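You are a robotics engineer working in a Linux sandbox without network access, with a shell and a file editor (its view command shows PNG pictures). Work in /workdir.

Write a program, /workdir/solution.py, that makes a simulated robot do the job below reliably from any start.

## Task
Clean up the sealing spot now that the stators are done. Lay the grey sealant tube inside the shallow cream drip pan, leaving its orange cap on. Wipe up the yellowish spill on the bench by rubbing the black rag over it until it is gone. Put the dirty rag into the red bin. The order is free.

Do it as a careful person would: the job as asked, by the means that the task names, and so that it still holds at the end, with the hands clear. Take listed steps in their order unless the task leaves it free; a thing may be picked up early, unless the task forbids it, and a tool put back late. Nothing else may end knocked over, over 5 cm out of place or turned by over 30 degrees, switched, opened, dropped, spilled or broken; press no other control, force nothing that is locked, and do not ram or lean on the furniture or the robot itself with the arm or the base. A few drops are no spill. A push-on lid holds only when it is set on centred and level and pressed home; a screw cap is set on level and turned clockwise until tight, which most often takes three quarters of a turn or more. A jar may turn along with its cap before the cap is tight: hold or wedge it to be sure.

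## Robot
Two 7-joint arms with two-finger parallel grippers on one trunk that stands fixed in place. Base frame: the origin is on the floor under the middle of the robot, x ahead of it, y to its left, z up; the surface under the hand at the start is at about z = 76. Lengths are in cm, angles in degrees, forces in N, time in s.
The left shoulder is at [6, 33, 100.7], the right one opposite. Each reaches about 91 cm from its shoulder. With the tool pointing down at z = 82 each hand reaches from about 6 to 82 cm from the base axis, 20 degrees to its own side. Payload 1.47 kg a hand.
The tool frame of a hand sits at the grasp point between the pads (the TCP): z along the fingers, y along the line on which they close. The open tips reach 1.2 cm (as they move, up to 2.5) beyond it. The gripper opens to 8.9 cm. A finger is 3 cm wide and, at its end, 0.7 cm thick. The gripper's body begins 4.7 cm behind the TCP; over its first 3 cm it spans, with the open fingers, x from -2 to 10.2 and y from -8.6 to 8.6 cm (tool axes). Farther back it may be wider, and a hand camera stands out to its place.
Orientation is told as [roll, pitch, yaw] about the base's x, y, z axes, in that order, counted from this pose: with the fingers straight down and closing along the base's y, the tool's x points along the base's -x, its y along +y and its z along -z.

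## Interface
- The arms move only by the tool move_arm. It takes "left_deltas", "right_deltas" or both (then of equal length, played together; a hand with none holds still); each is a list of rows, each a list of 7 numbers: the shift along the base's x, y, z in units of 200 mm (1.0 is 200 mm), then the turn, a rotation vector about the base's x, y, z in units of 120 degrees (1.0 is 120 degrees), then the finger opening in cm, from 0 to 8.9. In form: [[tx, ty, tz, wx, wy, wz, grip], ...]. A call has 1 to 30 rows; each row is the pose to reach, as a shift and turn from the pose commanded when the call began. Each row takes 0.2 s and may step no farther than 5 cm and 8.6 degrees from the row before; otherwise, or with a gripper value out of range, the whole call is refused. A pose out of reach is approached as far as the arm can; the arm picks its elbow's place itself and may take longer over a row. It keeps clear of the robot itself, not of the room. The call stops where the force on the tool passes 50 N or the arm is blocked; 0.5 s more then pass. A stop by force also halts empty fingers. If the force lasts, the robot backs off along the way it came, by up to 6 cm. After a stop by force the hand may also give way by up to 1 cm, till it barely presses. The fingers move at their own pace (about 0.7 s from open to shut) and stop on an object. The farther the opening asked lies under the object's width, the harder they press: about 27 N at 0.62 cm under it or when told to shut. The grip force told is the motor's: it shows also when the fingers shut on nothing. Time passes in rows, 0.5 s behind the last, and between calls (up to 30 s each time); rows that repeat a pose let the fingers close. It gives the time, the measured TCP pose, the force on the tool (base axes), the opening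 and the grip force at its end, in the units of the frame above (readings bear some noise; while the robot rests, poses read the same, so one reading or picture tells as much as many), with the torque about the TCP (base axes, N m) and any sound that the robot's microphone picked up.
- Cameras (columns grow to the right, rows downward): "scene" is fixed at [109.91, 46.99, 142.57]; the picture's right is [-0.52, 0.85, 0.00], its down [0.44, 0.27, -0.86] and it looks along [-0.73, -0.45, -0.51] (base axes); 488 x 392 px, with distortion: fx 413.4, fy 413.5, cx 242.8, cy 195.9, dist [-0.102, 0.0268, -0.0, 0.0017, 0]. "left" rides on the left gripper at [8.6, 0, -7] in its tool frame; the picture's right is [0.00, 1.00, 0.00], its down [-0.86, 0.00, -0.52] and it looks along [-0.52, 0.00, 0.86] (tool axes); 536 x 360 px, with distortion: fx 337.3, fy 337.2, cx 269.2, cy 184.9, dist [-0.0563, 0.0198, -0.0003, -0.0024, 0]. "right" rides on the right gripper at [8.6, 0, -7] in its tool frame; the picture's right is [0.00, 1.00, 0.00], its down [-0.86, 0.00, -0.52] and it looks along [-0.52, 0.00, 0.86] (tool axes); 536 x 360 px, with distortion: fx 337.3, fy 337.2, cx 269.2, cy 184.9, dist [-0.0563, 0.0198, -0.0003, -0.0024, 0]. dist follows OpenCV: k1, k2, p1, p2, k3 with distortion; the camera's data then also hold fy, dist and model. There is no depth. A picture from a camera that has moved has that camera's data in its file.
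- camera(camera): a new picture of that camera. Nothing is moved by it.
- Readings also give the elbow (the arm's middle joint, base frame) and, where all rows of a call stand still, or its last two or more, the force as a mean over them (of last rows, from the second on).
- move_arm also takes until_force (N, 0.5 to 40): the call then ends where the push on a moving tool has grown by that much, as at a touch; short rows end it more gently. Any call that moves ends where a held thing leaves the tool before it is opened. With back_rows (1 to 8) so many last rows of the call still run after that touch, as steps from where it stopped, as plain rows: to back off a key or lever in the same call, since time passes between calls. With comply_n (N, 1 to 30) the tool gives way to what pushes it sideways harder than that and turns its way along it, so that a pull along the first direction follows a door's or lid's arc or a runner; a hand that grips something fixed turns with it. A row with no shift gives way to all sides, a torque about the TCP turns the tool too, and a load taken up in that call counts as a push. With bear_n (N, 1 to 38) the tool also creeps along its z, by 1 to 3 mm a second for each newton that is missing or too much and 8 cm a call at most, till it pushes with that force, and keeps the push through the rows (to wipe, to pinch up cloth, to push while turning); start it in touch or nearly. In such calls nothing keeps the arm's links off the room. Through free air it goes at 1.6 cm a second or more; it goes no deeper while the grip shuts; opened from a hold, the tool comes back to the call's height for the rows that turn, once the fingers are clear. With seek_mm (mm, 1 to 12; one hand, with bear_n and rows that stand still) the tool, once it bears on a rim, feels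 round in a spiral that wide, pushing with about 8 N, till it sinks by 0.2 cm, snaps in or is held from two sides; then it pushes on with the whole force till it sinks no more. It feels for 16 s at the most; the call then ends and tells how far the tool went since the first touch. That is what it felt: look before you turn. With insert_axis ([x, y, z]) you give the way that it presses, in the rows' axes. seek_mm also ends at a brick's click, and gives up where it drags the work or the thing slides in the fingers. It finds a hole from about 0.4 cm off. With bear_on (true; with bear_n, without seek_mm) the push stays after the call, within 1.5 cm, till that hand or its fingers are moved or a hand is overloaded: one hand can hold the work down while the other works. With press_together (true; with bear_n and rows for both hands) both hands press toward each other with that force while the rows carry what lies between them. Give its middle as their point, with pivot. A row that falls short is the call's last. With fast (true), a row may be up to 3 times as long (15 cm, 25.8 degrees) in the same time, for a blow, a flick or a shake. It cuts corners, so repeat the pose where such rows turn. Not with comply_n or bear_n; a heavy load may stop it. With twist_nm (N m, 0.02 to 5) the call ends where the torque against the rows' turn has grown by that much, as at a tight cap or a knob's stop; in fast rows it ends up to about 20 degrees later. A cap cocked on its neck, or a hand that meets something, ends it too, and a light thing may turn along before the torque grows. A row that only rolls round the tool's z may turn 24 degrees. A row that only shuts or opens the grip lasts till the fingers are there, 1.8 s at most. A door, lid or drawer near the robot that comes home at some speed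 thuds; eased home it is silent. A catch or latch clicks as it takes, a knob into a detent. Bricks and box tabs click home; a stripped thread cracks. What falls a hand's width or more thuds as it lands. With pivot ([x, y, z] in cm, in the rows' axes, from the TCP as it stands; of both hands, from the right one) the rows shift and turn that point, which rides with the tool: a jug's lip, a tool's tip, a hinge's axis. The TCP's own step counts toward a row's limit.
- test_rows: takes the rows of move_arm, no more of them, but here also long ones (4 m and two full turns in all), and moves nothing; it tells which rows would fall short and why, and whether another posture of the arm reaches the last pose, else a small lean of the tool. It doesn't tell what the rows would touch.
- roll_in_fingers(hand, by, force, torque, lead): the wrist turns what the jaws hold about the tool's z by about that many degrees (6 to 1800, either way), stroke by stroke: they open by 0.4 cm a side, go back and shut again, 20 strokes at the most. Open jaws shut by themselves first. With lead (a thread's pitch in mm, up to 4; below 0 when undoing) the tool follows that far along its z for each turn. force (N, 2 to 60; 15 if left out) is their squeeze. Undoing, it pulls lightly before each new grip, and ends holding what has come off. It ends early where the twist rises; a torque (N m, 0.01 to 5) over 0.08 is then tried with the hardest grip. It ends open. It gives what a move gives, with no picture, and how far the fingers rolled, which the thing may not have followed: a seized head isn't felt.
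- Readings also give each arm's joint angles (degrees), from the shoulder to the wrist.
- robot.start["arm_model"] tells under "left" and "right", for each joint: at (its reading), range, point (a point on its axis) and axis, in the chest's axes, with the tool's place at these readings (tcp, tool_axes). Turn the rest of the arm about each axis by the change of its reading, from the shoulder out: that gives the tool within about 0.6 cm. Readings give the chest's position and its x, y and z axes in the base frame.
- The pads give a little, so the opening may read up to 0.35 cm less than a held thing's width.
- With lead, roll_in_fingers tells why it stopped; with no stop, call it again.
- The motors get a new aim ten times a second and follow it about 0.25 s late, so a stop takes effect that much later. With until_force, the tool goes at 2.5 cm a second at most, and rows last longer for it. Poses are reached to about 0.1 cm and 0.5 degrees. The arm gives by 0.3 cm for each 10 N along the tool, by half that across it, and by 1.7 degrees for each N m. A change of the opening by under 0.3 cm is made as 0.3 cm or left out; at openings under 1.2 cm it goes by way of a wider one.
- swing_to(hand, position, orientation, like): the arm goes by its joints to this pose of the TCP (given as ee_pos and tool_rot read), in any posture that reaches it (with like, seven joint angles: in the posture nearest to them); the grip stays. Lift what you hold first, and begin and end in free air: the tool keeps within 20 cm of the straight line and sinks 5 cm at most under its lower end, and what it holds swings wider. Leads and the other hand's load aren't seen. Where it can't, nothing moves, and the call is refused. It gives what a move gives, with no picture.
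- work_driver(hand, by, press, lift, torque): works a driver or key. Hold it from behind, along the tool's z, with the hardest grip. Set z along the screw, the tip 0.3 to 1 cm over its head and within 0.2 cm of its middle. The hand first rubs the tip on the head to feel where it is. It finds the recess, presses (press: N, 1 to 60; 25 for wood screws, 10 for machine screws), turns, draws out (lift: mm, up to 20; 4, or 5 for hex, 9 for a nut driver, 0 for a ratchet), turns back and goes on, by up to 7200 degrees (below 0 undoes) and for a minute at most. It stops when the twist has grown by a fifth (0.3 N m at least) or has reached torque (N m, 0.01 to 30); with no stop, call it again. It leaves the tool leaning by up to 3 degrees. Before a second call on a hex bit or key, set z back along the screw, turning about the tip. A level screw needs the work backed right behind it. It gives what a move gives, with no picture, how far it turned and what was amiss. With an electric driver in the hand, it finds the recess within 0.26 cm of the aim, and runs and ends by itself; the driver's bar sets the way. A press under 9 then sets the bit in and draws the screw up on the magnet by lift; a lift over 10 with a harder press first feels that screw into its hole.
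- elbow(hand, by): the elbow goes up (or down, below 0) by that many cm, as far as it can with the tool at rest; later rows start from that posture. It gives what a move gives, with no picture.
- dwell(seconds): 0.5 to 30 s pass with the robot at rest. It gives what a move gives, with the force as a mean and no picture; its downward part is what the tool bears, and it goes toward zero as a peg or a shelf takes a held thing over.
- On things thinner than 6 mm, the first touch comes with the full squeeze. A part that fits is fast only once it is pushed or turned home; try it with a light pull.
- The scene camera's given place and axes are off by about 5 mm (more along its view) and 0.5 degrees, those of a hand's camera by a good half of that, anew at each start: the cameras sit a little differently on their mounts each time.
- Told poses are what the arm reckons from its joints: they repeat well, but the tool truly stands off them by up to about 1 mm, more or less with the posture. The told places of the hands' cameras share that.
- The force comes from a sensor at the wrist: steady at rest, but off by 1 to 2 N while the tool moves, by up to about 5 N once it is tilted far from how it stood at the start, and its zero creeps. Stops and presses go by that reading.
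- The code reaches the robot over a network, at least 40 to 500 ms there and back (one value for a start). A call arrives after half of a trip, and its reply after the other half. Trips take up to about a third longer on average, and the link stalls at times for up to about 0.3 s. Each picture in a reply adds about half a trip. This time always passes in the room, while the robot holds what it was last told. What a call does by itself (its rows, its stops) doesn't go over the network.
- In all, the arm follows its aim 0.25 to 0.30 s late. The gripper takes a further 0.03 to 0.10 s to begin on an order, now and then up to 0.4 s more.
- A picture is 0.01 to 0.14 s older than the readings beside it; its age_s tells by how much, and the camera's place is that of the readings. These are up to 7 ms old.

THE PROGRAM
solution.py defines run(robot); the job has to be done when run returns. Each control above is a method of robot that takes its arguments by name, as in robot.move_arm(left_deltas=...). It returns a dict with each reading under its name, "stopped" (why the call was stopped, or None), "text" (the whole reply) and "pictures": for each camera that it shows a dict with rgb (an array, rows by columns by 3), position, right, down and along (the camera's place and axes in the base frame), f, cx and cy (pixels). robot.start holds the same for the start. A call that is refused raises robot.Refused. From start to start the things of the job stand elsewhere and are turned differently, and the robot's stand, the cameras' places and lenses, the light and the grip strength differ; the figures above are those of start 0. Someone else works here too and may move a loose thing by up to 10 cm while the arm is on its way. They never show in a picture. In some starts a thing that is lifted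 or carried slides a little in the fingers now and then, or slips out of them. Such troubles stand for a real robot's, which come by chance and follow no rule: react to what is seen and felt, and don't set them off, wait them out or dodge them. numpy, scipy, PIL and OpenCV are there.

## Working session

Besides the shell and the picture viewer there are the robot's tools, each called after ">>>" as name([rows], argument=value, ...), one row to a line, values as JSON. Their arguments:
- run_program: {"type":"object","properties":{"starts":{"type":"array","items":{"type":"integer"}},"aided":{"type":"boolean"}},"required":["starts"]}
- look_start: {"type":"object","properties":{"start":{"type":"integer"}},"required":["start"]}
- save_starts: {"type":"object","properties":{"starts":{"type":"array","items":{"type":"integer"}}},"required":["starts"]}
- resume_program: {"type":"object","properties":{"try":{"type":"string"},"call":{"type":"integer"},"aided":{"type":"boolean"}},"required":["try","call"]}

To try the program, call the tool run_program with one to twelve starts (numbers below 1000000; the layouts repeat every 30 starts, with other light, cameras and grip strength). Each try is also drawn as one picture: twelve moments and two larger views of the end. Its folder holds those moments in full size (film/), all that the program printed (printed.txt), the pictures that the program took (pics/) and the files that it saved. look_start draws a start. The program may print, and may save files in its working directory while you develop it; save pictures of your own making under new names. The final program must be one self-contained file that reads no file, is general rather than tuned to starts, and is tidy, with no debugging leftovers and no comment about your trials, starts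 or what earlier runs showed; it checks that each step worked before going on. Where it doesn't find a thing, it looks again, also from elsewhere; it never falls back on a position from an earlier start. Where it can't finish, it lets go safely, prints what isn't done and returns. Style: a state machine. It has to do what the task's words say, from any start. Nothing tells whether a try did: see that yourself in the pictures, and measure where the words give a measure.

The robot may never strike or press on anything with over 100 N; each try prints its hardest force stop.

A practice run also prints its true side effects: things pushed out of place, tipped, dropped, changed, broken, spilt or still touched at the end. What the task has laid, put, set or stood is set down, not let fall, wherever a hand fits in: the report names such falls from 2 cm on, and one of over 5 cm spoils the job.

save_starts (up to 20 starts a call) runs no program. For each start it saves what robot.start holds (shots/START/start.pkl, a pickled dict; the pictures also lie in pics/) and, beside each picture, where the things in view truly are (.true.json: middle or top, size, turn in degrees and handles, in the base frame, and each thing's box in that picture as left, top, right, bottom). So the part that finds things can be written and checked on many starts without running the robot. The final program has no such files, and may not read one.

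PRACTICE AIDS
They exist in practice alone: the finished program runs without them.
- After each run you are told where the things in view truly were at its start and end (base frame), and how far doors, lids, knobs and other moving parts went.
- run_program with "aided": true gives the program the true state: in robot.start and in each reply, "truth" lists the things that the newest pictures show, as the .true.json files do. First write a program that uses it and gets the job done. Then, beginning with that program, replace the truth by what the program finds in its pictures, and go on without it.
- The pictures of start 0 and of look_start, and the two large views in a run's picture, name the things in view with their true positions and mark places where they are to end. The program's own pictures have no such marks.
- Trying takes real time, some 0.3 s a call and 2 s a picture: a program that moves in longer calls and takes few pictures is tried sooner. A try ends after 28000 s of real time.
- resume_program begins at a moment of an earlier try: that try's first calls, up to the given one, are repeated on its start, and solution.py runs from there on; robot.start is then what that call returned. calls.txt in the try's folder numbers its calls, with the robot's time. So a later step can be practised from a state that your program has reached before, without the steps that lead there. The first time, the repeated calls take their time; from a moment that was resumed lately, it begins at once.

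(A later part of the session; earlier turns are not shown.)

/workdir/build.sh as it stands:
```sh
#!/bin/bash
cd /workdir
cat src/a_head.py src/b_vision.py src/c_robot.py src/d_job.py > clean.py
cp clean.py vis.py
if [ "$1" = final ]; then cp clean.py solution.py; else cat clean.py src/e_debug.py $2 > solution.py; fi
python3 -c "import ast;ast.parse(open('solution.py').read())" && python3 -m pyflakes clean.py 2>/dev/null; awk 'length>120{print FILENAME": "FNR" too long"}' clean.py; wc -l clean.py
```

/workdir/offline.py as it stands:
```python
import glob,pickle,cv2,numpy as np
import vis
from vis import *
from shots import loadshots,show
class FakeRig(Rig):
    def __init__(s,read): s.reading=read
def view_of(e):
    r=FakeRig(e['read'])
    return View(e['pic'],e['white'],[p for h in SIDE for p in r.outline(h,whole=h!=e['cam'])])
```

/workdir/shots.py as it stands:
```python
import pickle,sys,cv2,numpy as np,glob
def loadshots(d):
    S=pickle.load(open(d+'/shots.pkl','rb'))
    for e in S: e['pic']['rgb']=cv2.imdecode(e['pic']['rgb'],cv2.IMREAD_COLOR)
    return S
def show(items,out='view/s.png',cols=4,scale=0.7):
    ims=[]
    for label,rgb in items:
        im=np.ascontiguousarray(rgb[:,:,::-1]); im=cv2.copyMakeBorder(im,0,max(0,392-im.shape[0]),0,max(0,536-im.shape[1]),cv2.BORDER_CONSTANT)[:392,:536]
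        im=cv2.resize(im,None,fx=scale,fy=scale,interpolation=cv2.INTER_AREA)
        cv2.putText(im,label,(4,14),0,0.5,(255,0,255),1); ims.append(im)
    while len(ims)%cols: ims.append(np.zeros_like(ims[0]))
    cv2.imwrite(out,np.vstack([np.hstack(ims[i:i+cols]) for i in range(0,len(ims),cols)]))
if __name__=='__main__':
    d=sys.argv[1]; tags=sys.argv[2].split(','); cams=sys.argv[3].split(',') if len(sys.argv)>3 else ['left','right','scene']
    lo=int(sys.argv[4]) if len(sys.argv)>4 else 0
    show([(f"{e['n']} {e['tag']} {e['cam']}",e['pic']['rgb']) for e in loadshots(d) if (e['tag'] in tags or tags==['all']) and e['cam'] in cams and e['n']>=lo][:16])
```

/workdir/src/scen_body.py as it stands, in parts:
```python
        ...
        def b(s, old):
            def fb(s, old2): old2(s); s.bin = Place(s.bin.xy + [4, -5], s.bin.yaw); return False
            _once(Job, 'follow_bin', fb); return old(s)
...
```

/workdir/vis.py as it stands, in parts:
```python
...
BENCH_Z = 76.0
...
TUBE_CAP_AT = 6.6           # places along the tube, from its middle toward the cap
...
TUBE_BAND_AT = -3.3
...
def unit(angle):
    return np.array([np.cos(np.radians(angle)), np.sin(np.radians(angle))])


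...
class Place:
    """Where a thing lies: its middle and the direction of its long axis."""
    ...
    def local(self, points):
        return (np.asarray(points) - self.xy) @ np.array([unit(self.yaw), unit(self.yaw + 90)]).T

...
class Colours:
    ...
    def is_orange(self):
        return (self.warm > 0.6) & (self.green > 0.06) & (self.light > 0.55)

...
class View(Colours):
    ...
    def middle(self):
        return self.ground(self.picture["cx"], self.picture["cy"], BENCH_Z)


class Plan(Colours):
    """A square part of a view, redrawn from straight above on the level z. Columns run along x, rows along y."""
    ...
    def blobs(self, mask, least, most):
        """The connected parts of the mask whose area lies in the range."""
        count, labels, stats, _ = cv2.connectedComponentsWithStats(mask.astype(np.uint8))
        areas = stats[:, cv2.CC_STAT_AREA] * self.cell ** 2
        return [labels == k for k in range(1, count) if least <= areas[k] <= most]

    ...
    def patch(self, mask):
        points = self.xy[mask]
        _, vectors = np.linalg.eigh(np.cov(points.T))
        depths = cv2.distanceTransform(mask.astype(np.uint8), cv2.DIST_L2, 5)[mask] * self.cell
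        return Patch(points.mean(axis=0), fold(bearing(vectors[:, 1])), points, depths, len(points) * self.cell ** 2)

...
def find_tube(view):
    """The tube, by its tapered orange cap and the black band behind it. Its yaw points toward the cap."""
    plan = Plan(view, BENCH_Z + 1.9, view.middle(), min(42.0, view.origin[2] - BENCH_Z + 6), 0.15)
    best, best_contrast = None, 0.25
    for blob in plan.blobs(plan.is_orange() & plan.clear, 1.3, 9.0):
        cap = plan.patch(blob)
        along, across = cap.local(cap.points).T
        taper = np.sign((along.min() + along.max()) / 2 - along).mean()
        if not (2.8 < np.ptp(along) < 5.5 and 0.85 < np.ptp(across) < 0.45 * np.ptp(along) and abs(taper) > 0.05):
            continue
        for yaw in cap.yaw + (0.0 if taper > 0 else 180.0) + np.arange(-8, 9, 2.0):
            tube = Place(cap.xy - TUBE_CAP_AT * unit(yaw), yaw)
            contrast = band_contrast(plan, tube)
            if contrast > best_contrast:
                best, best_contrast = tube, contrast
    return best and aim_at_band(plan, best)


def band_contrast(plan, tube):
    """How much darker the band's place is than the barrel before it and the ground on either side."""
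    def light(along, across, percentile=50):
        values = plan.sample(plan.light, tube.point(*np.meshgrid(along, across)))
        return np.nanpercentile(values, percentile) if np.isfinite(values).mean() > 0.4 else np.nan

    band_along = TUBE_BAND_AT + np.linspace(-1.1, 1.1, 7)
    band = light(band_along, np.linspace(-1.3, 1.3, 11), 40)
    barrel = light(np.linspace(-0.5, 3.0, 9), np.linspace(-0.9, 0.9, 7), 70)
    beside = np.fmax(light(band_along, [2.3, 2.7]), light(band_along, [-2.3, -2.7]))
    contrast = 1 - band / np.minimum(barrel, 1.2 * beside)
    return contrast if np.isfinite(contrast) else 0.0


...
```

>>> run_program(starts=[25,31,35,37,38,39,40], aided=true)

```text
start 25: the program ran to its end; ended at 72 s after 58 calls; force stops 0; side effects: none; picture: runs/014_start25/film.png
truly, at the start (base frame, cm): sealant tube middle [49.3, -13.0, 77.2], turned 0.0 degrees; drip pan middle [67.7, -4.0, 76.8], turned -89.0 degrees; rag middle [50.0, 6.9, 76.9], its own corners [[42.1, 8.0, 76.1], [43.3, -1.1, 76.6], [58.6, 7.8, 77.0], [56.6, 13.3, 76.0]], 59% lying open; reject bin middle [49.4, 28.3, 79.7], turned -100.0 degrees; test button middle [66.0, 27.0, 81.4], slid to -0.0 (shut 0.0, open 0.4); nozzle cap middle [56.1, -13.0, 77.8], turned 0.0 degrees; tester power switch middle [70.8, 32.0, 82.2], turned to -0.0 degrees (shut 0.0, open 50.0); grooved block middle [70.0, 13.0, 76.5], turned -90.0 degrees; sealed stator middle [49.0, -40.3, 80.2], turned 157.0 degrees; tester lid middle [69.2, 41.5, 84.7], turned to -0.0 degrees (shut 0.0, open 95.0); contact pad middle [69.5, 41.5, 83.7], slid to -0.0 (shut 0.0, open 0.3); bare stator middle [48.8, -40.6, 77.4], turned -109.0 degrees
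truly, at the end (base frame, cm): sealant tube middle [68.1, -3.6, 77.5], turned -53.0 degrees; drip pan middle [67.8, -4.0, 76.8], turned -88.0 degrees; rag middle [50.0, 6.9, 76.9], its own corners [[42.1, 7.9, 76.0], [43.3, -1.1, 76.6], [58.6, 7.8, 77.0], [56.6, 13.3, 76.0]], 59% lying open; reject bin middle [49.4, 28.3, 79.7], turned -100.0 degrees; nozzle cap middle [72.3, -9.0, 78.1], turned -53.0 degrees; solvent spray trigger middle [90.0, 17.1, 98.5], turned to -0.0 degrees (shut 0.0, open 20.0); rubber stamp middle [46.0, 74.0, 79.9], turned -86.0 degrees; grooved block middle [70.0, 13.0, 76.5], turned -90.0 degrees; pad of batch slips middle [47.5, 59.0, 76.4], turned -86.0 degrees; parts brush middle [87.0, 0.0, 77.7], turned -82.0 degrees; solvent spray middle [90.5, 13.5, 89.5], turned -82.0 degrees; wash beaker middle [90.0, -13.0, 80.7], turned -90.0 degrees; test button middle [66.0, 27.0, 81.4], slid to -0.0 (shut 0.0, open 0.4); marker pen middle [62.0, 58.5, 76.9], turned -8.0 degrees; ink pad middle [63.5, 71.5, 76.8], turned -90.0 degrees; tester power switch middle [70.8, 32.0, 82.2], turned to -0.0 degrees (shut 0.0, open 50.0)
truly, parts that move: test button slides from 0 (shut) to 4 (open) mm: -0 at the start, -0 to -0 on the way, -0 at the end; tester power switch turns from 0 (shut) to 50 (open) degrees: -0 at the start, -0 to -0 on the way, -0 at the end; tester lid turns from 0 (shut) to 95 (open) degrees: -0 at the start, -0 to -0 on the way, -0 at the end; contact pad slides from 0 (shut) to 3 (open) mm: -0 at the start, -0 to -0 on the way, -0 at the end; solvent spray trigger turns from 0 (shut) to 20 (open) degrees: -0 at the start, -0 to -0 on the way, -0 at the end
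scenario tubebeside
LAY_TUBE: injected slip
Done: laying the tube in the drip pan
Done: wiping up the spill
Done: putting the rag into the red bin
visits {'SEEK_TUBE': 3, 'APPROACH_TUBE': 2, 'TAKE_TUBE': 2, 'LAY_TUBE': 2} t 70.7

start 31: the program ran to its end; ended at 94 s after 90 calls; force stops 0; side effects: rag was laid on the spill, not wiped over it; picture: runs/014_start31/film.png
truly, at the start (base frame, cm): sealant tube middle [49.3, -18.0, 77.2], turned 0.0 degrees; drip pan middle [67.7, -9.0, 76.8], turned -89.0 degrees; rag middle [50.0, 1.9, 76.9], its own corners [[42.1, 3.0, 76.1], [43.3, -6.1, 76.6], [58.6, 2.8, 77.0], [56.6, 8.3, 76.0]], 59% lying open; reject bin middle [47.1, 24.8, 79.7], turned 85.0 degrees; sealed stator middle [49.0, -45.3, 80.2], turned 157.0 degrees; nozzle cap middle [56.1, -18.0, 77.8], turned 0.0 degrees; bare stator middle [48.8, -45.6, 77.4], turned -109.0 degrees; bare stator middle [60.0, -45.4, 80.2], turned -90.0 degrees; bare stator middle [59.8, -45.6, 77.4], turned -58.0 degrees; sealed stator middle [49.0, -57.5, 80.2], turned -62.0 degrees; bare stator middle [48.8, -57.6, 77.4], turned 28.0 degrees; test button middle [66.0, 22.0, 81.4], slid to -0.0 (shut 0.0, open 0.4)
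truly, at the end (base frame, cm): sealant tube middle [67.5, -8.6, 77.5], turned -52.0 degrees; drip pan middle [67.7, -9.0, 76.8], turned -89.0 degrees; rag middle [49.9, 1.2, 76.8], its own corners [[41.8, 3.2, 76.1], [42.3, -6.5, 76.2], [58.5, 2.9, 77.2], [56.6, 7.8, 76.0]], 68% lying open; reject bin middle [47.1, 24.8, 79.7], turned 85.0 degrees; nozzle cap middle [71.7, -14.0, 78.1], turned -52.0 degrees; solvent spray trigger middle [90.0, 12.1, 98.5], turned to -0.0 degrees (shut 0.0, open 20.0); grooved block middle [70.0, 8.0, 76.5], turned -90.0 degrees; pad of batch slips middle [47.5, 54.0, 76.4], turned -86.0 degrees; parts brush middle [87.0, -5.0, 77.7], turned -82.0 degrees; solvent spray middle [90.5, 8.5, 89.5], turned -82.0 degrees; wash beaker middle [90.0, -18.0, 80.7], turned -90.0 degrees; test button middle [66.0, 22.0, 81.4], slid to -0.0 (shut 0.0, open 0.4); marker pen middle [62.0, 53.5, 76.9], turned -8.0 degrees; tester power switch middle [70.8, 27.0, 82.2], turned to -0.0 degrees (shut 0.0, open 50.0)
truly, parts that move: test button slides from 0 (shut) to 4 (open) mm: -0 at the start, -0 to -0 on the way, -0 at the end; solvent spray trigger turns from 0 (shut) to 20 (open) degrees: -0 at the start, -0 to -0 on the way, -0 at the end; tester power switch turns from 0 (shut) to 50 (open) degrees: -0 at the start, -0 to -0 on the way, -0 at the end
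scenario tuberag
LAY_TUBE: injected slip
Done: laying the tube in the drip pan
Done: wiping up the spill
Done: putting the rag into the red bin
visits {'SEEK_TUBE': 5, 'APPROACH_TUBE': 4, 'TAKE_TUBE': 2, 'LAY_TUBE': 2, 'FREE_TUBE': 2} t 93.7

start 35: the program ran to its end; ended at 213 s after 135 calls; force stops 0; side effects: none; picture: runs/014_start35/film.png
truly, at the start (base frame, cm): sealant tube middle [44.3, -13.0, 77.2], turned 0.0 degrees; drip pan middle [62.7, -4.0, 76.8], turned -89.0 degrees; rag middle [45.0, 6.9, 76.9], its own corners [[37.1, 8.0, 76.1], [38.3, -1.1, 76.6], [53.6, 7.8, 77.0], [51.6, 13.3, 76.0]], 59% lying open; reject bin middle [42.0, 28.5, 79.7], turned 98.0 degrees; sealed stator middle [44.0, -40.3, 80.2], turned 157.0 degrees; nozzle cap middle [51.1, -13.0, 77.8], turned 0.0 degrees; test button middle [61.0, 27.0, 81.4], slid to -0.0 (shut 0.0, open 0.4); bare stator middle [43.8, -40.6, 77.4], turned -109.0 degrees; bare stator middle [55.0, -40.4, 80.2], turned -90.0 degrees; grooved block middle [65.0, 13.0, 76.5], turned -90.0 degrees
truly, at the end (base frame, cm): sealant tube middle [62.8, -4.0, 77.5], turned -52.0 degrees; drip pan middle [62.7, -4.0, 76.8], turned -89.0 degrees; rag middle [43.7, 28.8, 77.6], its own corners [[38.6, 25.3, 76.4], [45.1, 24.4, 76.4], [49.5, 30.7, 76.5], [43.1, 34.0, 76.4]], 30% lying open; reject bin middle [42.0, 28.5, 79.7], turned 98.0 degrees; test button middle [61.0, 27.0, 81.4], slid to -0.0 (shut 0.0, open 0.4); rubber stamp middle [41.0, 74.0, 79.9], turned -86.0 degrees; pad of batch slips middle [42.5, 59.0, 76.4], turned -86.0 degrees; tester power switch middle [65.8, 32.0, 82.2], turned to -0.0 degrees (shut 0.0, open 50.0); tester lid middle [64.2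, 41.5, 84.7], turned to -0.0 degrees (shut 0.0, open 95.0); grooved block middle [65.0, 13.0, 76.5], turned -90.0 degrees; marker pen middle [57.0, 58.5, 76.9], turned -8.0 degrees; contact pad middle [64.5, 41.5, 83.7], slid to -0.0 (shut 0.0, open 0.3); ink pad middle [58.5, 71.5, 76.8], turned -90.0 degrees; insulation tester middle [68.0, 36.0, 82.7], turned -90.0 degrees
truly, parts that move: test button slides from 0 (shut) to 4 (open) mm: -0 at the start, -0 to -0 on the way, -0 at the end; tester lid turns from 0 (shut) to 95 (open) degrees: -0 at the start, -0 to -0 on the way, -0 at the end; contact pad slides from 0 (shut) to 3 (open) mm: -0 at the start, -0 to -0 on the way, -0 at the end; tester power switch turns from 0 (shut) to 50 (open) degrees: -0 at the start, -0 to -0 on the way, -0 at the end; tool drawer slides from 0 (shut) to 300 (open) mm: 0 at the start, 0 to 0 on the way, 0 at the end
scenario ragwipe
WIPE: injected slip
Done: laying the tube in the drip pan
Done: wiping up the spill
Done: putting the rag into the red bin
visits {'SEEK_TUBE': 2, 'SEEK_RAG': 3, 'TAKE_RAG': 2, 'WIPE': 4, 'CHECK_SPILL': 3} t 212.8

start 37: the program ran to its end; ended at 108 s after 98 calls; force stops 0; side effects: rag was laid on the spill, not wiped over it; picture: runs/014_start37/film.png
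truly, at the start (base frame, cm): sealant tube middle [39.3, -23.0, 77.2], turned 0.0 degrees; drip pan middle [57.7, -14.0, 76.8], turned -89.0 degrees; rag middle [40.0, -3.1, 76.9], its own corners [[32.1, -2.0, 76.1], [33.3, -11.1, 76.6], [48.6, -2.2, 77.0], [46.6, 3.3, 76.0]], 59% lying open; reject bin middle [38.7, 27.3, 79.7], turned -105.0 degrees; nozzle cap middle [46.1, -23.0, 77.8], turned 0.0 degrees; test button middle [56.0, 17.0, 81.4], slid to -0.0 (shut 0.0, open 0.4); tester power switch middle [60.8, 22.0, 82.2], turned to -0.0 degrees (shut 0.0, open 50.0); sealed stator middle [39.0, -50.2, 80.2], turned 157.0 degrees; grooved block middle [60.0, 3.0, 76.5], turned -90.0 degrees; tester lid middle [59.2, 31.5, 84.7], turned to -0.0 degrees (shut 0.0, open 95.0); bare stator middle [50.0, -50.4, 80.2], turned -90.0 degrees; contact pad middle [59.5, 31.5, 83.7], slid to -0.0 (shut 0.0, open 0.3); bare stator middle [38.8, -50.6, 77.4], turned -109.0 degrees; bare stator middle [49.8, -50.6, 77.4], turned -58.0 degrees; insulation tester middle [63.0, 26.0, 82.7], turned -90.0 degrees; solvent spray trigger middle [80.0, 7.1, 98.5], turned to -0.0 degrees (shut 0.0, open 20.0)
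truly, at the end (base frame, cm): sealant tube middle [58.6, -14.6, 77.5], turned -55.0 degrees; drip pan middle [58.5, -14.9, 76.8], turned -92.0 degrees; rag middle [41.6, -3.3, 76.9], its own corners [[33.4, -1.5, 76.2], [34.7, -11.3, 76.3], [49.9, -2.3, 77.1], [48.2, 3.4, 76.0]], 65% lying open; reject bin middle [38.7, 27.3, 79.7], turned -105.0 degrees; nozzle cap middle [62.5, -20.2, 78.1], turned -55.0 degrees; rubber stamp middle [36.0, 64.0, 79.9], turned -86.0 degrees; solvent spray trigger middle [80.0, 7.1, 98.5], turned to -0.0 degrees (shut 0.0, open 20.0); pad of batch slips middle [37.5, 49.0, 76.4], turned -86.0 degrees; grooved block middle [60.0, 3.0, 76.5], turned -90.0 degrees; ink pad middle [53.5, 61.5, 76.8], turned -90.0 degrees; parts brush middle [77.0, -10.0, 77.7], turned -82.0 degrees; wash beaker middle [80.0, -23.0, 80.7], turned -90.0 degrees; solvent spray middle [80.5, 3.5, 89.5], turned -82.0 degrees; marker pen middle [52.0, 48.5, 76.9], turned -8.0 degrees; test button middle [56.0, 17.0, 81.4], slid to -0.0 (shut 0.0, open 0.4); tester power switch middle [60.8, 22.0, 82.2], turned to -0.0 degrees (shut 0.0, open 50.0)
truly, parts that move: test button slides from 0 (shut) to 4 (open) mm: -0 at the start, -0 to -0 on the way, -0 at the end; tester power switch turns from 0 (shut) to 50 (open) degrees: -0 at the start, -0 to -0 on the way, -0 at the end; tester lid turns from 0 (shut) to 95 (open) degrees: -0 at the start, -0 to -0 on the way, -0 at the end; contact pad slides from 0 (shut) to 3 (open) mm: -0 at the start, -0 to -0 on the way, -0 at the end; solvent spray trigger turns from 0 (shut) to 20 (open) degrees: -0 at the start, -0 to -0 on the way, -0 at the end
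scenario snag
LAY_TUBE: injected slip
TAKE_TUBE: something else came up with the tube
Done: laying the tube in the drip pan
Done: wiping up the spill
Done: putting the rag into the red bin
visits {'SEEK_TUBE': 5, 'APPROACH_TUBE': 4, 'TAKE_TUBE': 3, 'LAY_TUBE': 2, 'RECOVER': 2, 'FREE_TUBE': 2} t 107.3

start 38: the program ran to its end; ended at 92 s after 85 calls; force stops 0; side effects: none; picture: runs/014_start38/film.png
truly, at the start (base frame, cm): sealant tube middle [44.3, -13.0, 77.2], turned 0.0 degrees; drip pan middle [62.7, -4.0, 76.8], turned -89.0 degrees; rag middle [45.0, 6.9, 76.9], its own corners [[37.1, 8.0, 76.1], [38.3, -1.1, 76.6], [53.6, 7.8, 77.0], [51.6, 13.3, 76.0]], 59% lying open; reject bin middle [46.1, 26.1, 79.7], turned -91.0 degrees; nozzle cap middle [51.1, -13.0, 77.8], turned 0.0 degrees; sealed stator middle [44.0, -40.3, 80.2], turned 157.0 degrees; test button middle [61.0, 27.0, 81.4], slid to -0.0 (shut 0.0, open 0.4); bare stator middle [43.8, -40.6, 77.4], turned -109.0 degrees; bare stator middle [55.0, -40.4, 80.2], turned -90.0 degrees; tester power switch middle [65.8, 32.0, 82.2], turned to -0.0 degrees (shut 0.0, open 50.0); grooved block middle [65.0, 13.0, 76.5], turned -90.0 degrees; bare stator middle [54.8, -40.6, 77.4], turned -58.0 degrees; tester lid middle [64.2, 41.5, 84.7], turned to -0.0 degrees (shut 0.0, open 95.0); contact pad middle [64.5, 41.5, 83.7], slid to -0.0 (shut 0.0, open 0.3); bare stator middle [66.0, -40.5, 80.2], turned 160.0 degrees; sealed stator middle [44.0, -52.5, 80.2], turned -62.0 degrees
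truly, at the end (base frame, cm): sealant tube middle [62.7, -3.2, 77.5], turned -54.0 degrees; drip pan middle [62.8, -4.0, 76.8], turned -88.0 degrees; rag middle [45.0, 6.9, 76.9], its own corners [[37.1, 7.9, 76.1], [38.3, -1.1, 76.6], [53.6, 7.8, 77.0], [51.6, 13.3, 76.0]], 59% lying open; reject bin middle [46.1, 26.1, 79.7], turned -91.0 degrees; nozzle cap middle [66.8, -8.8, 78.1], turned -54.0 degrees; pad of batch slips middle [42.5, 59.0, 76.4], turned -86.0 degrees; grooved block middle [65.0, 13.0, 76.5], turned -90.0 degrees; parts brush middle [82.0, 0.0, 77.7], turned -82.0 degrees; solvent spray middle [85.5, 13.5, 89.5], turned -82.0 degrees; wash beaker middle [85.0, -13.0, 80.7], turned -90.0 degrees; test button middle [61.0, 27.0, 81.4], slid to -0.0 (shut 0.0, open 0.4); tester lid middle [64.2, 41.5, 84.7], turned to -0.0 degrees (shut 0.0, open 95.0); contact pad middle [64.5, 41.5, 83.7], slid to -0.0 (shut 0.0, open 0.3); tester power switch middle [65.8, 32.0, 82.2], turned to -0.0 degrees (shut 0.0, open 50.0)
truly, parts that move: test button slides from 0 (shut) to 4 (open) mm: -0 at the start, -0 to -0 on the way, -0 at the end; tester power switch turns from 0 (shut) to 50 (open) degrees: -0 at the start, -0 to -0 on the way, -0 at the end; tester lid turns from 0 (shut) to 95 (open) degrees: -0 at the start, -0 to -0 on the way, -0 at the end; contact pad slides from 0 (shut) to 3 (open) mm: -0 at the start, -0 to -0 on the way, -0 at the end
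scenario tubeinside
LAY_TUBE: injected slip
APPROACH_TUBE: the tube is no longer where it was
Done: laying the tube in the drip pan
Done: wiping up the spill
Done: putting the rag into the red bin
visits {'SEEK_TUBE': 5, 'APPROACH_TUBE': 4, 'TAKE_TUBE': 2, 'LAY_TUBE': 2, 'RECOVER': 2} t 91.3

start 39: the program ran to its end; ended at 126 s after 93 calls; force stops 0; side effects: none; picture: runs/014_start39/film.png
truly, at the start (base frame, cm): sealant tube middle [39.3, -23.0, 77.2], turned 0.0 degrees; drip pan middle [57.7, -14.0, 76.8], turned -89.0 degrees; rag middle [40.0, -3.1, 76.9], its own corners [[32.1, -2.0, 76.1], [33.3, -11.1, 76.6], [48.6, -2.2, 77.0], [46.6, 3.3, 76.0]], 59% lying open; reject bin middle [38.7, 17.6, 79.7], turned 94.0 degrees; sealed stator middle [39.0, -50.2, 80.2], turned 157.0 degrees; bare stator middle [50.0, -50.4, 80.2], turned -90.0 degrees; bare stator middle [38.8, -50.6, 77.4], turned -109.0 degrees; bare stator middle [49.8, -50.6, 77.4], turned -58.0 degrees; nozzle cap middle [46.1, -23.0, 77.8], turned 0.0 degrees; bare stator middle [61.0, -50.5, 80.2], turned 160.0 degrees; sealed stator middle [39.0, -62.5, 80.2], turned -62.0 degrees; test button middle [56.0, 17.0, 81.4], slid to -0.0 (shut 0.0, open 0.4); sealed stator middle [49.9, -62.4, 80.2], turned -28.0 degrees; bare stator middle [60.8, -50.5, 77.4], turned -7.0 degrees; bare stator middle [38.8, -62.6, 77.4], turned 28.0 degrees; upper stator tray middle [55.4, -62.5, 80.5], turned -90.0 degrees
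truly, at the end (base frame, cm): sealant tube middle [57.6, -14.0, 77.5], turned 127.0 degrees; drip pan middle [57.7, -14.0, 76.8], turned -89.0 degrees; rag middle [40.0, -3.1, 76.9], its own corners [[32.1, -2.0, 76.1], [33.3, -11.1, 76.6], [48.6, -2.2, 77.0], [46.6, 3.3, 76.0]], 59% lying open; reject bin middle [38.7, 17.6, 79.7], turned 94.0 degrees; nozzle cap middle [53.5, -8.5, 78.1], turned 127.0 degrees; rubber stamp middle [36.0, 64.0, 79.9], turned -86.0 degrees; solvent spray trigger middle [80.0, 7.1, 98.5], turned to -0.0 degrees (shut 0.0, open 20.0); grooved block middle [60.0, 3.0, 76.5], turned -90.0 degrees; pad of batch slips middle [37.5, 49.0, 76.4], turned -86.0 degrees; ink pad middle [53.5, 61.5, 76.8], turned -90.0 degrees; parts brush middle [77.0, -10.0, 77.7], turned -82.0 degrees; solvent spray middle [80.5, 3.5, 89.5], turned -82.0 degrees; wash beaker middle [80.0, -23.0, 80.7], turned -90.0 degrees; marker pen middle [52.0, 48.5, 76.9], turned -8.0 degrees; test button middle [56.0, 17.0, 81.4], slid to -0.0 (shut 0.0, open 0.4); tester power switch middle [60.8, 22.0, 82.2], turned to -0.0 degrees (shut 0.0, open 50.0)
truly, parts that move: test button slides from 0 (shut) to 4 (open) mm: -0 at the start, -0 to -0 on the way, -0 at the end; solvent spray trigger turns from 0 (shut) to 20 (open) degrees: -0 at the start, -0 to -0 on the way, -0 at the end; tester power switch turns from 0 (shut) to 50 (open) degrees: -0 at the start, -0 to -0 on the way, -0 at the end
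scenario tubefront
LAY_TUBE: injected slip
TAKE_TUBE: stopped in row 3 (right hand): the held thing left the tool; the commanded pose is now the measured one
Done: laying the tube in the drip pan
Done: wiping up the spill
Done: putting the rag into the red bin
visits {'SEEK_TUBE': 5, 'APPROACH_TUBE': 4, 'TAKE_TUBE': 3, 'LAY_TUBE': 2, 'RECOVER': 2} t 124.9

start 40: the program ran to its end; ended at 60 s after 56 calls; force stops 0; side effects: none; picture: runs/014_start40/film.png
truly, at the start (base frame, cm): sealant tube middle [39.3, -18.0, 77.2], turned 0.0 degrees; drip pan middle [57.7, -9.0, 76.8], turned -89.0 degrees; rag middle [40.0, 1.9, 76.9], its own corners [[32.1, 3.0, 76.1], [33.3, -6.1, 76.6], [48.6, 2.8, 77.0], [46.6, 8.3, 76.0]], 59% lying open; reject bin middle [38.6, 27.8, 79.7], turned -105.0 degrees; nozzle cap middle [46.1, -18.0, 77.8], turned 0.0 degrees; sealed stator middle [39.0, -45.2, 80.2], turned 157.0 degrees; bare stator middle [50.0, -45.4, 80.2], turned -90.0 degrees; bare stator middle [38.8, -45.6, 77.4], turned -109.0 degrees; bare stator middle [49.8, -45.6, 77.4], turned -58.0 degrees; test button middle [56.0, 22.0, 81.4], slid to -0.0 (shut 0.0, open 0.4); bare stator middle [61.0, -45.5, 80.2], turned 160.0 degrees; grooved block middle [60.0, 8.0, 76.5], turned -90.0 degrees; tester power switch middle [60.8, 27.0, 82.2], turned to -0.0 degrees (shut 0.0, open 50.0); sealed stator middle [39.0, -57.5, 80.2], turned -62.0 degrees; bare stator middle [60.8, -45.5, 77.4], turned -7.0 degrees; solvent spray trigger middle [80.0, 12.1, 98.5], turned to -0.0 degrees (shut 0.0, open 20.0)
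truly, at the end (base frame, cm): sealant tube middle [58.0, -8.9, 77.5], turned -52.0 degrees; drip pan middle [57.7, -9.0, 76.8], turned -89.0 degrees; rag middle [40.0, 1.9, 76.9], its own corners [[32.1, 3.0, 76.1], [33.3, -6.1, 76.6], [48.6, 2.8, 77.0], [46.6, 8.3, 76.0]], 59% lying open; reject bin middle [38.6, 27.8, 79.7], turned -105.0 degrees; nozzle cap middle [62.2, -14.3, 78.1], turned -52.0 degrees; solvent spray trigger middle [80.0, 12.1, 98.5], turned to -0.0 degrees (shut 0.0, open 20.0); pad of batch slips middle [37.5, 54.0, 76.4], turned -86.0 degrees; grooved block middle [60.0, 8.0, 76.5], turned -90.0 degrees; parts brush middle [77.0, -5.0, 77.7], turned -82.0 degrees; marker pen middle [52.0, 53.5, 76.9], turned -8.0 degrees; solvent spray middle [80.5, 8.5, 89.5], turned -82.0 degrees; wash beaker middle [80.0, -18.0, 80.7], turned -90.0 degrees; test button middle [56.0, 22.0, 81.4], slid to -0.0 (shut 0.0, open 0.4); tester lid middle [59.2, 36.5, 84.7], turned to -0.0 degrees (shut 0.0, open 95.0); contact pad middle [59.5, 36.5, 83.7], slid to -0.0 (shut 0.0, open 0.3); tester power switch middle [60.8, 27.0, 82.2], turned to -0.0 degrees (shut 0.0, open 50.0)
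truly, parts that move: test button slides from 0 (shut) to 4 (open) mm: -0 at the start, -0 to -0 on the way, -0 at the end; tester power switch turns from 0 (shut) to 50 (open) degrees: -0 at the start, -0 to -0 on the way, -0 at the end; solvent spray trigger turns from 0 (shut) to 20 (open) degrees: -0 at the start, -0 to -0 on the way, -0 at the end; tester lid turns from 0 (shut) to 95 (open) degrees: -0 at the start, -0 to -0 on the way, -0 at the end; contact pad slides from 0 (shut) to 3 (open) mm: -0 at the start, -0 to -0 on the way, -0 at the end
scenario tubeearly
LAY_TUBE: injected slip
Done: laying the tube in the drip pan
Done: wiping up the spill
Done: putting the rag into the red bin
visits {'SEEK_TUBE': 3, 'APPROACH_TUBE': 2, 'TAKE_TUBE': 2, 'LAY_TUBE': 2} t 59.5
```

```bash
cd /workdir; for s in 39 38; do echo == $s; grep -v "test_rows\|swing" runs/014_start$s/log.txt | awk '/^(TAKE_TUBE|FREE|APPR)/{p=1} /^(RECOVER|SEEK|LAY)/{p=0} p' | sed -e 's/ j \[.*\] \(TOUCH\)\?/ \1/' -e 's/rag (.*//' -e 's/move_arm r//' | cut -c1-120 | tail -n +11 | grep -v dwell; done; python3 shots.py runs/014_start39 seek_tube,approach_tube right 20; cp view/s.png view/a.png;  python3 shots.py runs/014_start38 seek_tube,approach_tube right 20; python3 -c "
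import cv2,numpy as np
a=cv2.imread('view/a.png');b=cv2.imread('view/s.png');cv2.imwrite('view/s.png',np.vstack([a[:548],b[:548]]))"
```

```text
== 39
    19  12  t 28.0 [45.3, -22.7, 82.8] [0, 0, 100] F [-0.1, 0.1, -0.8] w 2.72 22.7  
    20  1  t 29.2 [45.3, -22.7, 82.8] [0, 0, 100] F [-0.1, 0.0, -0.2] w 4.0 0.0  ['heard: thud']
    21  3  t 30.7 [45.3, -22.7, 82.8] [0, 0, 100] F [-0.2, 0.2, -0.4] w 4.0 0.0  
    22  1  t 31.9 [45.3, -22.7, 82.8] [0, 0, 100] F [-0.3, 0.0, -0.3] w 1.79 0.0  
APPROACH_TUBE tube (45.3,-20.4,-84) pan (57.6,-13.6,-89) 
    33  13  t 47.8 [45.5, -21.9, 88.1] [0, 0, 96] F [0.8, 0.6, -0.4] w 5.2 0.2  
    35  2  t 49.4 [45.4, -21.8, 82.4] [0, 0, 98] F [0.1, 0.1, -0.3] w 5.2 0.1  
FREE_TUBE tube (45.3,-20.4,-83) pan (57.6,-13.6,-89) 
    39  1  t 52.7 [45.5, -21.9, 82.0] [0, 0, 98] F [0.3, 0.3, 0.0] w 5.2 0.1  
    40  4 {'until_force': 4.0} t 54.3 [45.5, -21.9, 80.2] [0, 0, 98] F [0.3, -0.1, 0.0] w 5.2 0.1  
    41  1  t 55.5 [45.5, -21.9, 80.2] [0, 0, 97] F [0.6, 0.0, 0.0] w 3.39 0.0  
    42  5  t 57.3 [42.5, -22.3, 80.2] [0, 0, 98] F [0.5, -0.1, 0.2] w 3.39 0.0  
    43  3  t 58.6 [42.5, -22.3, 80.2] [0, 0, 98] F [-0.1, 0.2, -0.1] w 4.51 0.0  
    44  2  t 59.9 [42.5, -22.3, 83.8] [0, 0, 98] F [0.4, 0.1, -0.1] w 4.51 0.1  
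    45  5  t 61.8 [42.5, -22.4, 96.0] [0, 0, 98] F [-0.3, -0.1, -0.2] w 4.51 0.0  
APPROACH_TUBE tube (43.2,-20.3,-105) pan (57.6,-13.7,-89) 
    50  12  t 70.1 [42.8, -21.8, 88.0] [0, 0, -106] F [0.3, 0.1, 0.1] w 5.2 0.0  
    52  2  t 71.8 [42.6, -21.9, 82.5] [0, 0, -104] F [-0.4, -0.7, 0.7] w 5.2 0.0  
TAKE_TUBE tube (43.1,-20.5,-105) pan (57.6,-13.7,-89) 
    56  1  t 75.0 [42.7, -21.9, 82.0] [0, 0, -104] F [0.0, -0.3, 0.1] w 5.2 0.0  
    57  7 {'until_force': 4.0} t 77.2 [42.7, -21.9, 78.8] [0, 0, -104] F [-0.3, -0.1, -0.2] w 5.2 0.2  
    58  1  t 78.6 [42.7, -21.9, 78.8] [0, 0, -104] F [-0.2, -0.2, 0.3] w 2.72 23.0  
    59  3  t 80.3 [42.7, -22.0, 82.9] [0, 0, -104] F [0.3, -0.4, -0.2] w 1.79 0.0 TOUCH ['stopped in row 3 (right hand):
  TROUBLE Trouble('stopped in row 3 (right hand): the held thing left the tool; the commanded pose is now the measured o
APPROACH_TUBE tube (43.1,-20.9,-106) pan (57.5,-13.7,-88) 
    70  12  t 96.7 [42.7, -22.4, 88.0] [0, 0, -106] F [0.4, -0.3, 0.0] w 5.2 0.0  
    72  2  t 98.3 [42.6, -22.5, 82.5] [0, 0, -105] F [0.0, 0.1, 0.1] w 5.2 0.0  
TAKE_TUBE tube (42.9,-21.0,-105) pan (57.5,-13.7,-88) 
    76  1  t 101.5 [42.5, -22.5, 82.0] [0, 0, -105] F [0.1, -0.2, -0.2] w 5.2 0.0  
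    77  7 {'until_force': 4.0} t 103.8 [42.5, -22.4, 78.8] [0, 0, -105] F [0.2, -0.2, 0.2] w 5.2 0.0  
    78  1  t 105.1 [42.5, -22.4, 78.8] [0, 0, -105] F [0.3, -0.2, 0.2] w 2.72 23.0  
    79  3  t 106.5 [42.5, -22.5, 82.8] [0, 0, -105] F [0.0, -0.2, -1.0] w 2.72 23.3  
== 38
    19  6  t 22.9 [58.0, -12.7, 82.9] [0, 0, -180] F [0.1, -0.4, -0.4] w 2.73 22.6  
    20  1  t 23.9 [58.0, -12.7, 82.9] [0, 0, -180] F [0.0, -0.5, 0.0] w 4.0 0.1  
    21  3  t 25.2 [58.0, -12.7, 82.9] [0, 0, -180] F [-0.1, -0.4, 0.1] w 4.0 0.0  
    22  1  t 26.2 [58.0, -12.7, 82.9] [0, 0, -180] F [0.0, -0.5, 0.0] w 1.8 0.0  
APPROACH_TUBE tube (57.4,-13.5,5) pan (63.0,-3.8,-89) 
    33  6  t 38.9 [58.9, -13.4, 88.1] [0, 0, -175] F [0.4, -0.3, -0.5] w 5.24 0.0  
    35  2  t 40.3 [58.8, -13.4, 82.5] [0, 0, -175] F [0.1, -0.2, -0.2] w 5.24 0.0  
FREE_TUBE tube (57.3,-13.4,3) pan (63.0,-3.8,-89) 
    39  1  t 42.6 [58.8, -13.2, 82.0] [0, 0, -177] F [-0.1, -0.1, 0.1] w 5.24 0.0  
    40  4 {'until_force': 4.0} t 44.8 [58.8, -13.3, 80.1] [0, 0, -177] F [0.4, 0.0, 0.0] w 5.24 0.0  
    41  1  t 45.8 [58.8, -13.3, 80.1] [0, 0, -177] F [0.2, 0.1, 0.1] w 3.43 0.1  
    42  5  t 47.4 [58.6, -10.1, 80.1] [0, 0, -177] F [0.2, -0.2, -0.1] w 3.43 0.2  
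    43  3  t 48.6 [58.6, -10.2, 80.1] [0, 0, -177] F [0.3, -0.3, -0.4] w 4.55 0.0  
    44  2  t 49.6 [58.6, -10.1, 83.6] [0, 0, -177] F [0.0, -0.4, -0.4] w 4.55 0.1  
    45  5  t 51.3 [58.6, -10.2, 96.0] [0, 0, -177] F [0.4, -0.3, -0.6] w 4.51 0.0  
APPROACH_TUBE tube (57.4,-9.7,-4) pan (63.0,-3.8,-89) 
    50  6  t 56.5 [59.0, -9.8, 88.0] [0, 0, 176] F [0.0, -0.2, -0.2] w 5.19 0.0  
  TROUBLE Trouble('the tube is no longer where it was')
APPROACH_TUBE tube (57.5,-9.6,-5) pan (63.1,-3.8,-89) 
    62  6  t 69.2 [59.0, -9.8, 88.0] [0, 0, 175] F [0.1, -0.3, -0.1] w 5.19 0.1  
    64  2  t 70.4 [58.8, -9.7, 82.6] [0, 0, 174] F [0.3, -0.1, 0.1] w 5.19 0.0  
TAKE_TUBE tube (57.4,-9.4,-8) pan (63.1,-3.8,-89) 
    68  1  t 72.7 [58.9, -9.6, 82.0] [0, 0, 173] F [0.3, -0.4, -0.3] w 5.19 0.1  
    69  7 {'until_force': 4.0} t 74.7 [58.9, -9.6, 78.9] [0, 0, 173] F [0.2, -0.4, -0.1] w 5.19 0.1  
    70  1  t 76.5 [58.9, -9.6, 79.0] [0, 0, 173] F [0.0, -0.4, 2.3] w 2.68 27.9  
    71  3  t 77.7 [58.9, -9.6, 82.9] [0, 0, 173] F [0.2, -0.2, -0.8] w 2.68 27.9  
```

View /workdir/view/s.png

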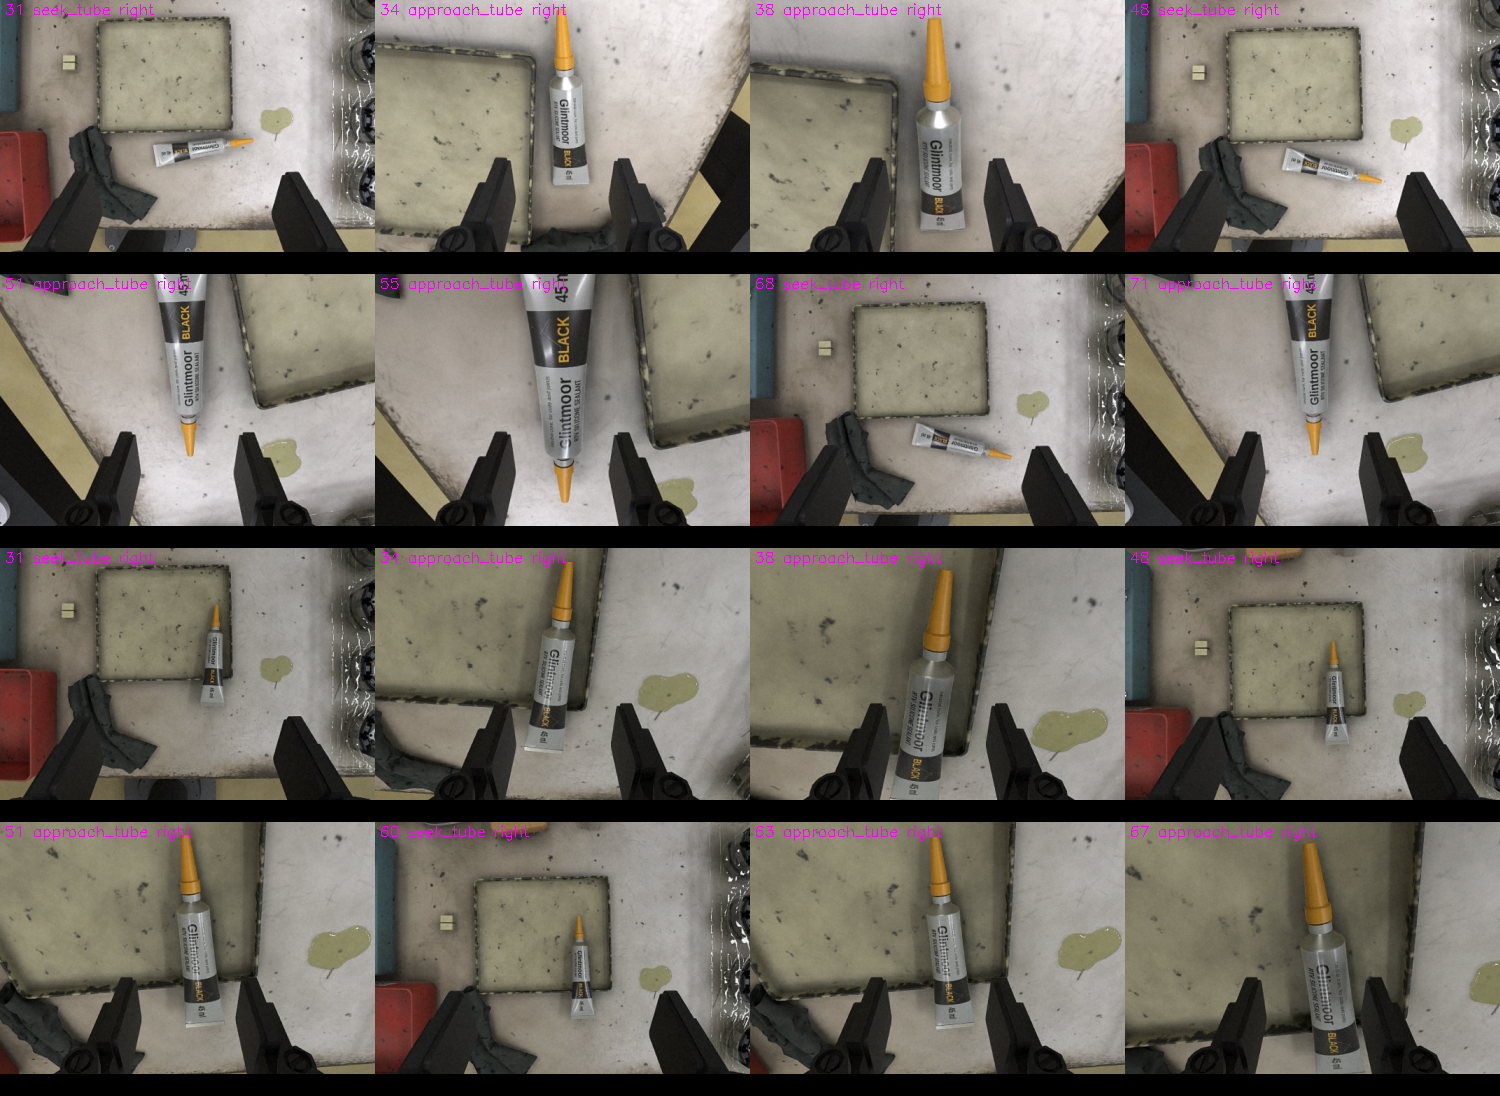

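```bash
cd /workdir; cat > t7.py <<'EOF'
from offline import *
S=loadshots('runs/014_start38')
for e in S:
    if e['cam']=='right' and e['n'] in (31,34,38,48,51,60,63,67):
        v=view_of(e); t=find_tube(v)
        plan = Plan(v, BENCH_Z + 1.9, v.middle(), min(42.0, v.origin[2] - BENCH_Z + 6), 0.15)
        caps=[]
        for blob in plan.blobs(plan.is_orange() & plan.clear, 1.3, 9.0):
            cap=plan.patch(blob); a,c=cap.local(cap.points).T
            caps.append((cap.xy.round(1),round(cap.yaw),np.ptp(a).round(1),np.ptp(c).round(1),np.sign((a.min()+a.max())/2-a).mean().round(2),[round(float(band_contrast(plan,Place(cap.xy-TUBE_CAP_AT*unit(y),y))),2) for y in cap.yaw+np.arange(-8,9,4.)]))
        print(e['n'],t and (t.xy.round(1),round(t.yaw,1)),caps)
EOF
python3 t7.py
```

```text
31 (array([ 57.4, -13.5]), 5.1) [(array([ 63.9, -12.9]), -2, np.float64(3.6), np.float64(1.4), np.float64(0.16), [0.51, 0.45, 0.31, 0.57, 0.6])]
34 (array([ 57.3, -13.5]), 4.5) [(array([ 63.9, -13. ]), -3, np.float64(3.9), np.float64(1.4), np.float64(0.17), [0.4, 0.35, 0.34, 0.54, 0.69])]
38 (array([ 57.3, -13.4]), 3.4) [(array([ 63.9, -13. ]), -3, np.float64(4.1), np.float64(1.2), np.float64(0.23), [0.25, 0.04, -0.08, 0.14, 0.48])]
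48 (array([57.4, -9.7]), -4.5) [(array([ 64. , -10.2]), 3, np.float64(3.6), np.float64(1.4), np.float64(0.19), [0.4, 0.34, 0.34, 0.34, 0.2])]
51 (array([ 57.4, -11.4]), 9.4) [(array([ 63.9, -10.3]), 2, np.float64(3.9), np.float64(1.4), np.float64(0.19), [0.35, 0.31, 0.28, 0.32, 0.36])]
60 (array([57.5, -9.6]), -4.7) [(array([ 64. , -10.2]), 1, np.float64(3.7), np.float64(1.4), np.float64(0.19), [0.41, 0.39, 0.31, 0.31, 0.24]), (array([81.2, -1.7]), -80, np.float64(3.2), np.float64(0.5), np.float64(0.0), [0.26, 0.26, 0.11, 0.07, 0.04])]
63 (array([57.4, -9.5]), -6.5) [(array([ 63.9, -10.3]), 1, np.float64(3.9), np.float64(1.4), np.float64(0.18), [0.45, 0.36, 0.38, 0.32, 0.32])]
67 (array([57.4, -9.4]), -7.7) [(array([ 63.9, -10.3]), 1, np.float64(4.1), np.float64(1.2), np.float64(0.2), [0.34, 0.2, -0.49, -0.58, 0.01])]
```

```bash
cd /workdir; python3 - <<'EOF'
def sub(path, old, new):
    s=open(path).read(); assert s.count(old)==1,(path,old,s.count(old)); open(path,'w').write(s.replace(old,new))
sub('src/b_vision.py','''        for yaw in cap.yaw + (0.0 if taper > 0 else 180.0) + np.arange(-8, 9, 2.0):
            tube = Place(cap.xy - TUBE_CAP_AT * unit(yaw), yaw)
            contrast = band_contrast(plan, tube)
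            if contrast > best_contrast:
                best, best_contrast = tube, contrast
''','''        yaw = cap.yaw if taper > 0 else cap.yaw + 180.0
        tube = Place(cap.xy - TUBE_CAP_AT * unit(yaw), yaw)
        contrast = band_contrast(plan, tube)
        if contrast > best_contrast:
            best, best_contrast = tube, contrast
''')
sub('src/b_vision.py','''    def light(along, across, percentile=50):''','''    def light(along, across, percentile):''')
sub('src/b_vision.py','''    beside = np.fmax(light(band_along, [2.3, 2.7]), light(band_along, [-2.3, -2.7]))''','''    beside = light(2 * band_along - TUBE_BAND_AT, [-3.0, -2.5, 2.5, 3.0], 90)''')
EOF
./build.sh dev; cat > t8.py <<'EOF'
from offline import *
import vis
from multiprocessing import Pool
def job(d):
    S=loadshots(d); out=[]
    for e in S:
        if e['cam']=='scene' or e['tag'] not in ('prepare','seek_tube','take_tube','approach_tube','review'): continue
        v=view_of(e); t=find_tube(v)
        f=vis.aim_at_band; vis.aim_at_band=lambda p,t:t; t0=find_tube(v); vis.aim_at_band=f
        c=t and band_contrast(Plan(v,BENCH_Z+1.9,t.xy,12,0.15),t0)
        out.append((d[5:],e['n'],e['tag'][:3],round(v.origin[2]-76),t and t.xy.round(1),t and round(t.yaw,1),t and round((t0.yaw-t.yaw+180)%360-180,1),t and round(float(c),2)))
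    return out
R=sum(Pool(8).map(job,sorted(glob.glob('runs/01[0-9]_*'))),[])
ok=[r for r in R if r[4] is not None]
print(len(R),len(ok),'dyaw',np.percentile([r[6] for r in ok],[0,2,10,50,90,98,100]),'c',np.percentile([r[7] for r in ok],[0,2,10,50]))
for r in R:
    if (r[4] is None and r[2]!='rev') or (r[4] is not None and (abs(r[6])>4.5 or r[7]<0.35)) or (r[0]=='014_start38' and r[1]>30): print(r)
EOF
python3 t8.py
```

```text
1281 clean.py
321 284 dyaw [-4.4   -1.502 -0.27   0.9    2.1    2.834  3.6  ] c [0.23 0.41 0.47 0.59]
('012_start21', 28, 'see', 42, None, None, None, None)
('012_start21', 55, 'tak', 19, None, None, None, None)
('012_start21', 57, 'tak', 13, None, None, None, None)
('012_start21', 75, 'tak', 19, None, None, None, None)
('012_start21', 77, 'tak', 13, None, None, None, None)
('012_start21', 95, 'tak', 19, None, None, None, None)
('012_start21', 97, 'tak', 13, None, None, None, None)
('012_start21', 115, 'tak', 19, None, None, None, None)
('012_start21', 117, 'tak', 14, None, None, None, None)
('012_start21', 135, 'tak', 19, None, None, None, None)
('012_start21', 137, 'tak', 14, None, None, None, None)
('013_start21', 31, 'see', 42, None, None, None, None)
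('013_start30', 38, 'tak', 13, array([ 57.4, -12. ]), -52.6, -0.1, 0.29)
('014_start38', 31, 'see', 42, array([ 57.3, -12.6]), -2.1, 0.5, 0.62)
('014_start38', 34, 'app', 19, array([ 57.3, -12.6]), -3.8, 0.6, 0.59)
('014_start38', 38, 'app', 13, None, None, None, None)
('014_start38', 48, 'see', 42, array([ 57.4, -10.4]), 2.1, 0.6, 0.45)
('014_start38', 51, 'app', 19, array([ 57.3, -10.4]), 1.4, 0.3, 0.59)
('014_start38', 60, 'see', 42, array([ 57.4, -10.3]), 0.8, 0.4, 0.5)
('014_start38', 63, 'app', 19, array([ 57.3, -10.4]), 0.9, 0.3, 0.6)
('014_start38', 67, 'app', 14, array([ 57.3, -10.2]), -1.0, 1.5, 0.23)
('014_start38', 84, 'see', 42, array([63.2, -3.1]), -56.4, 2.7, 0.6)
```

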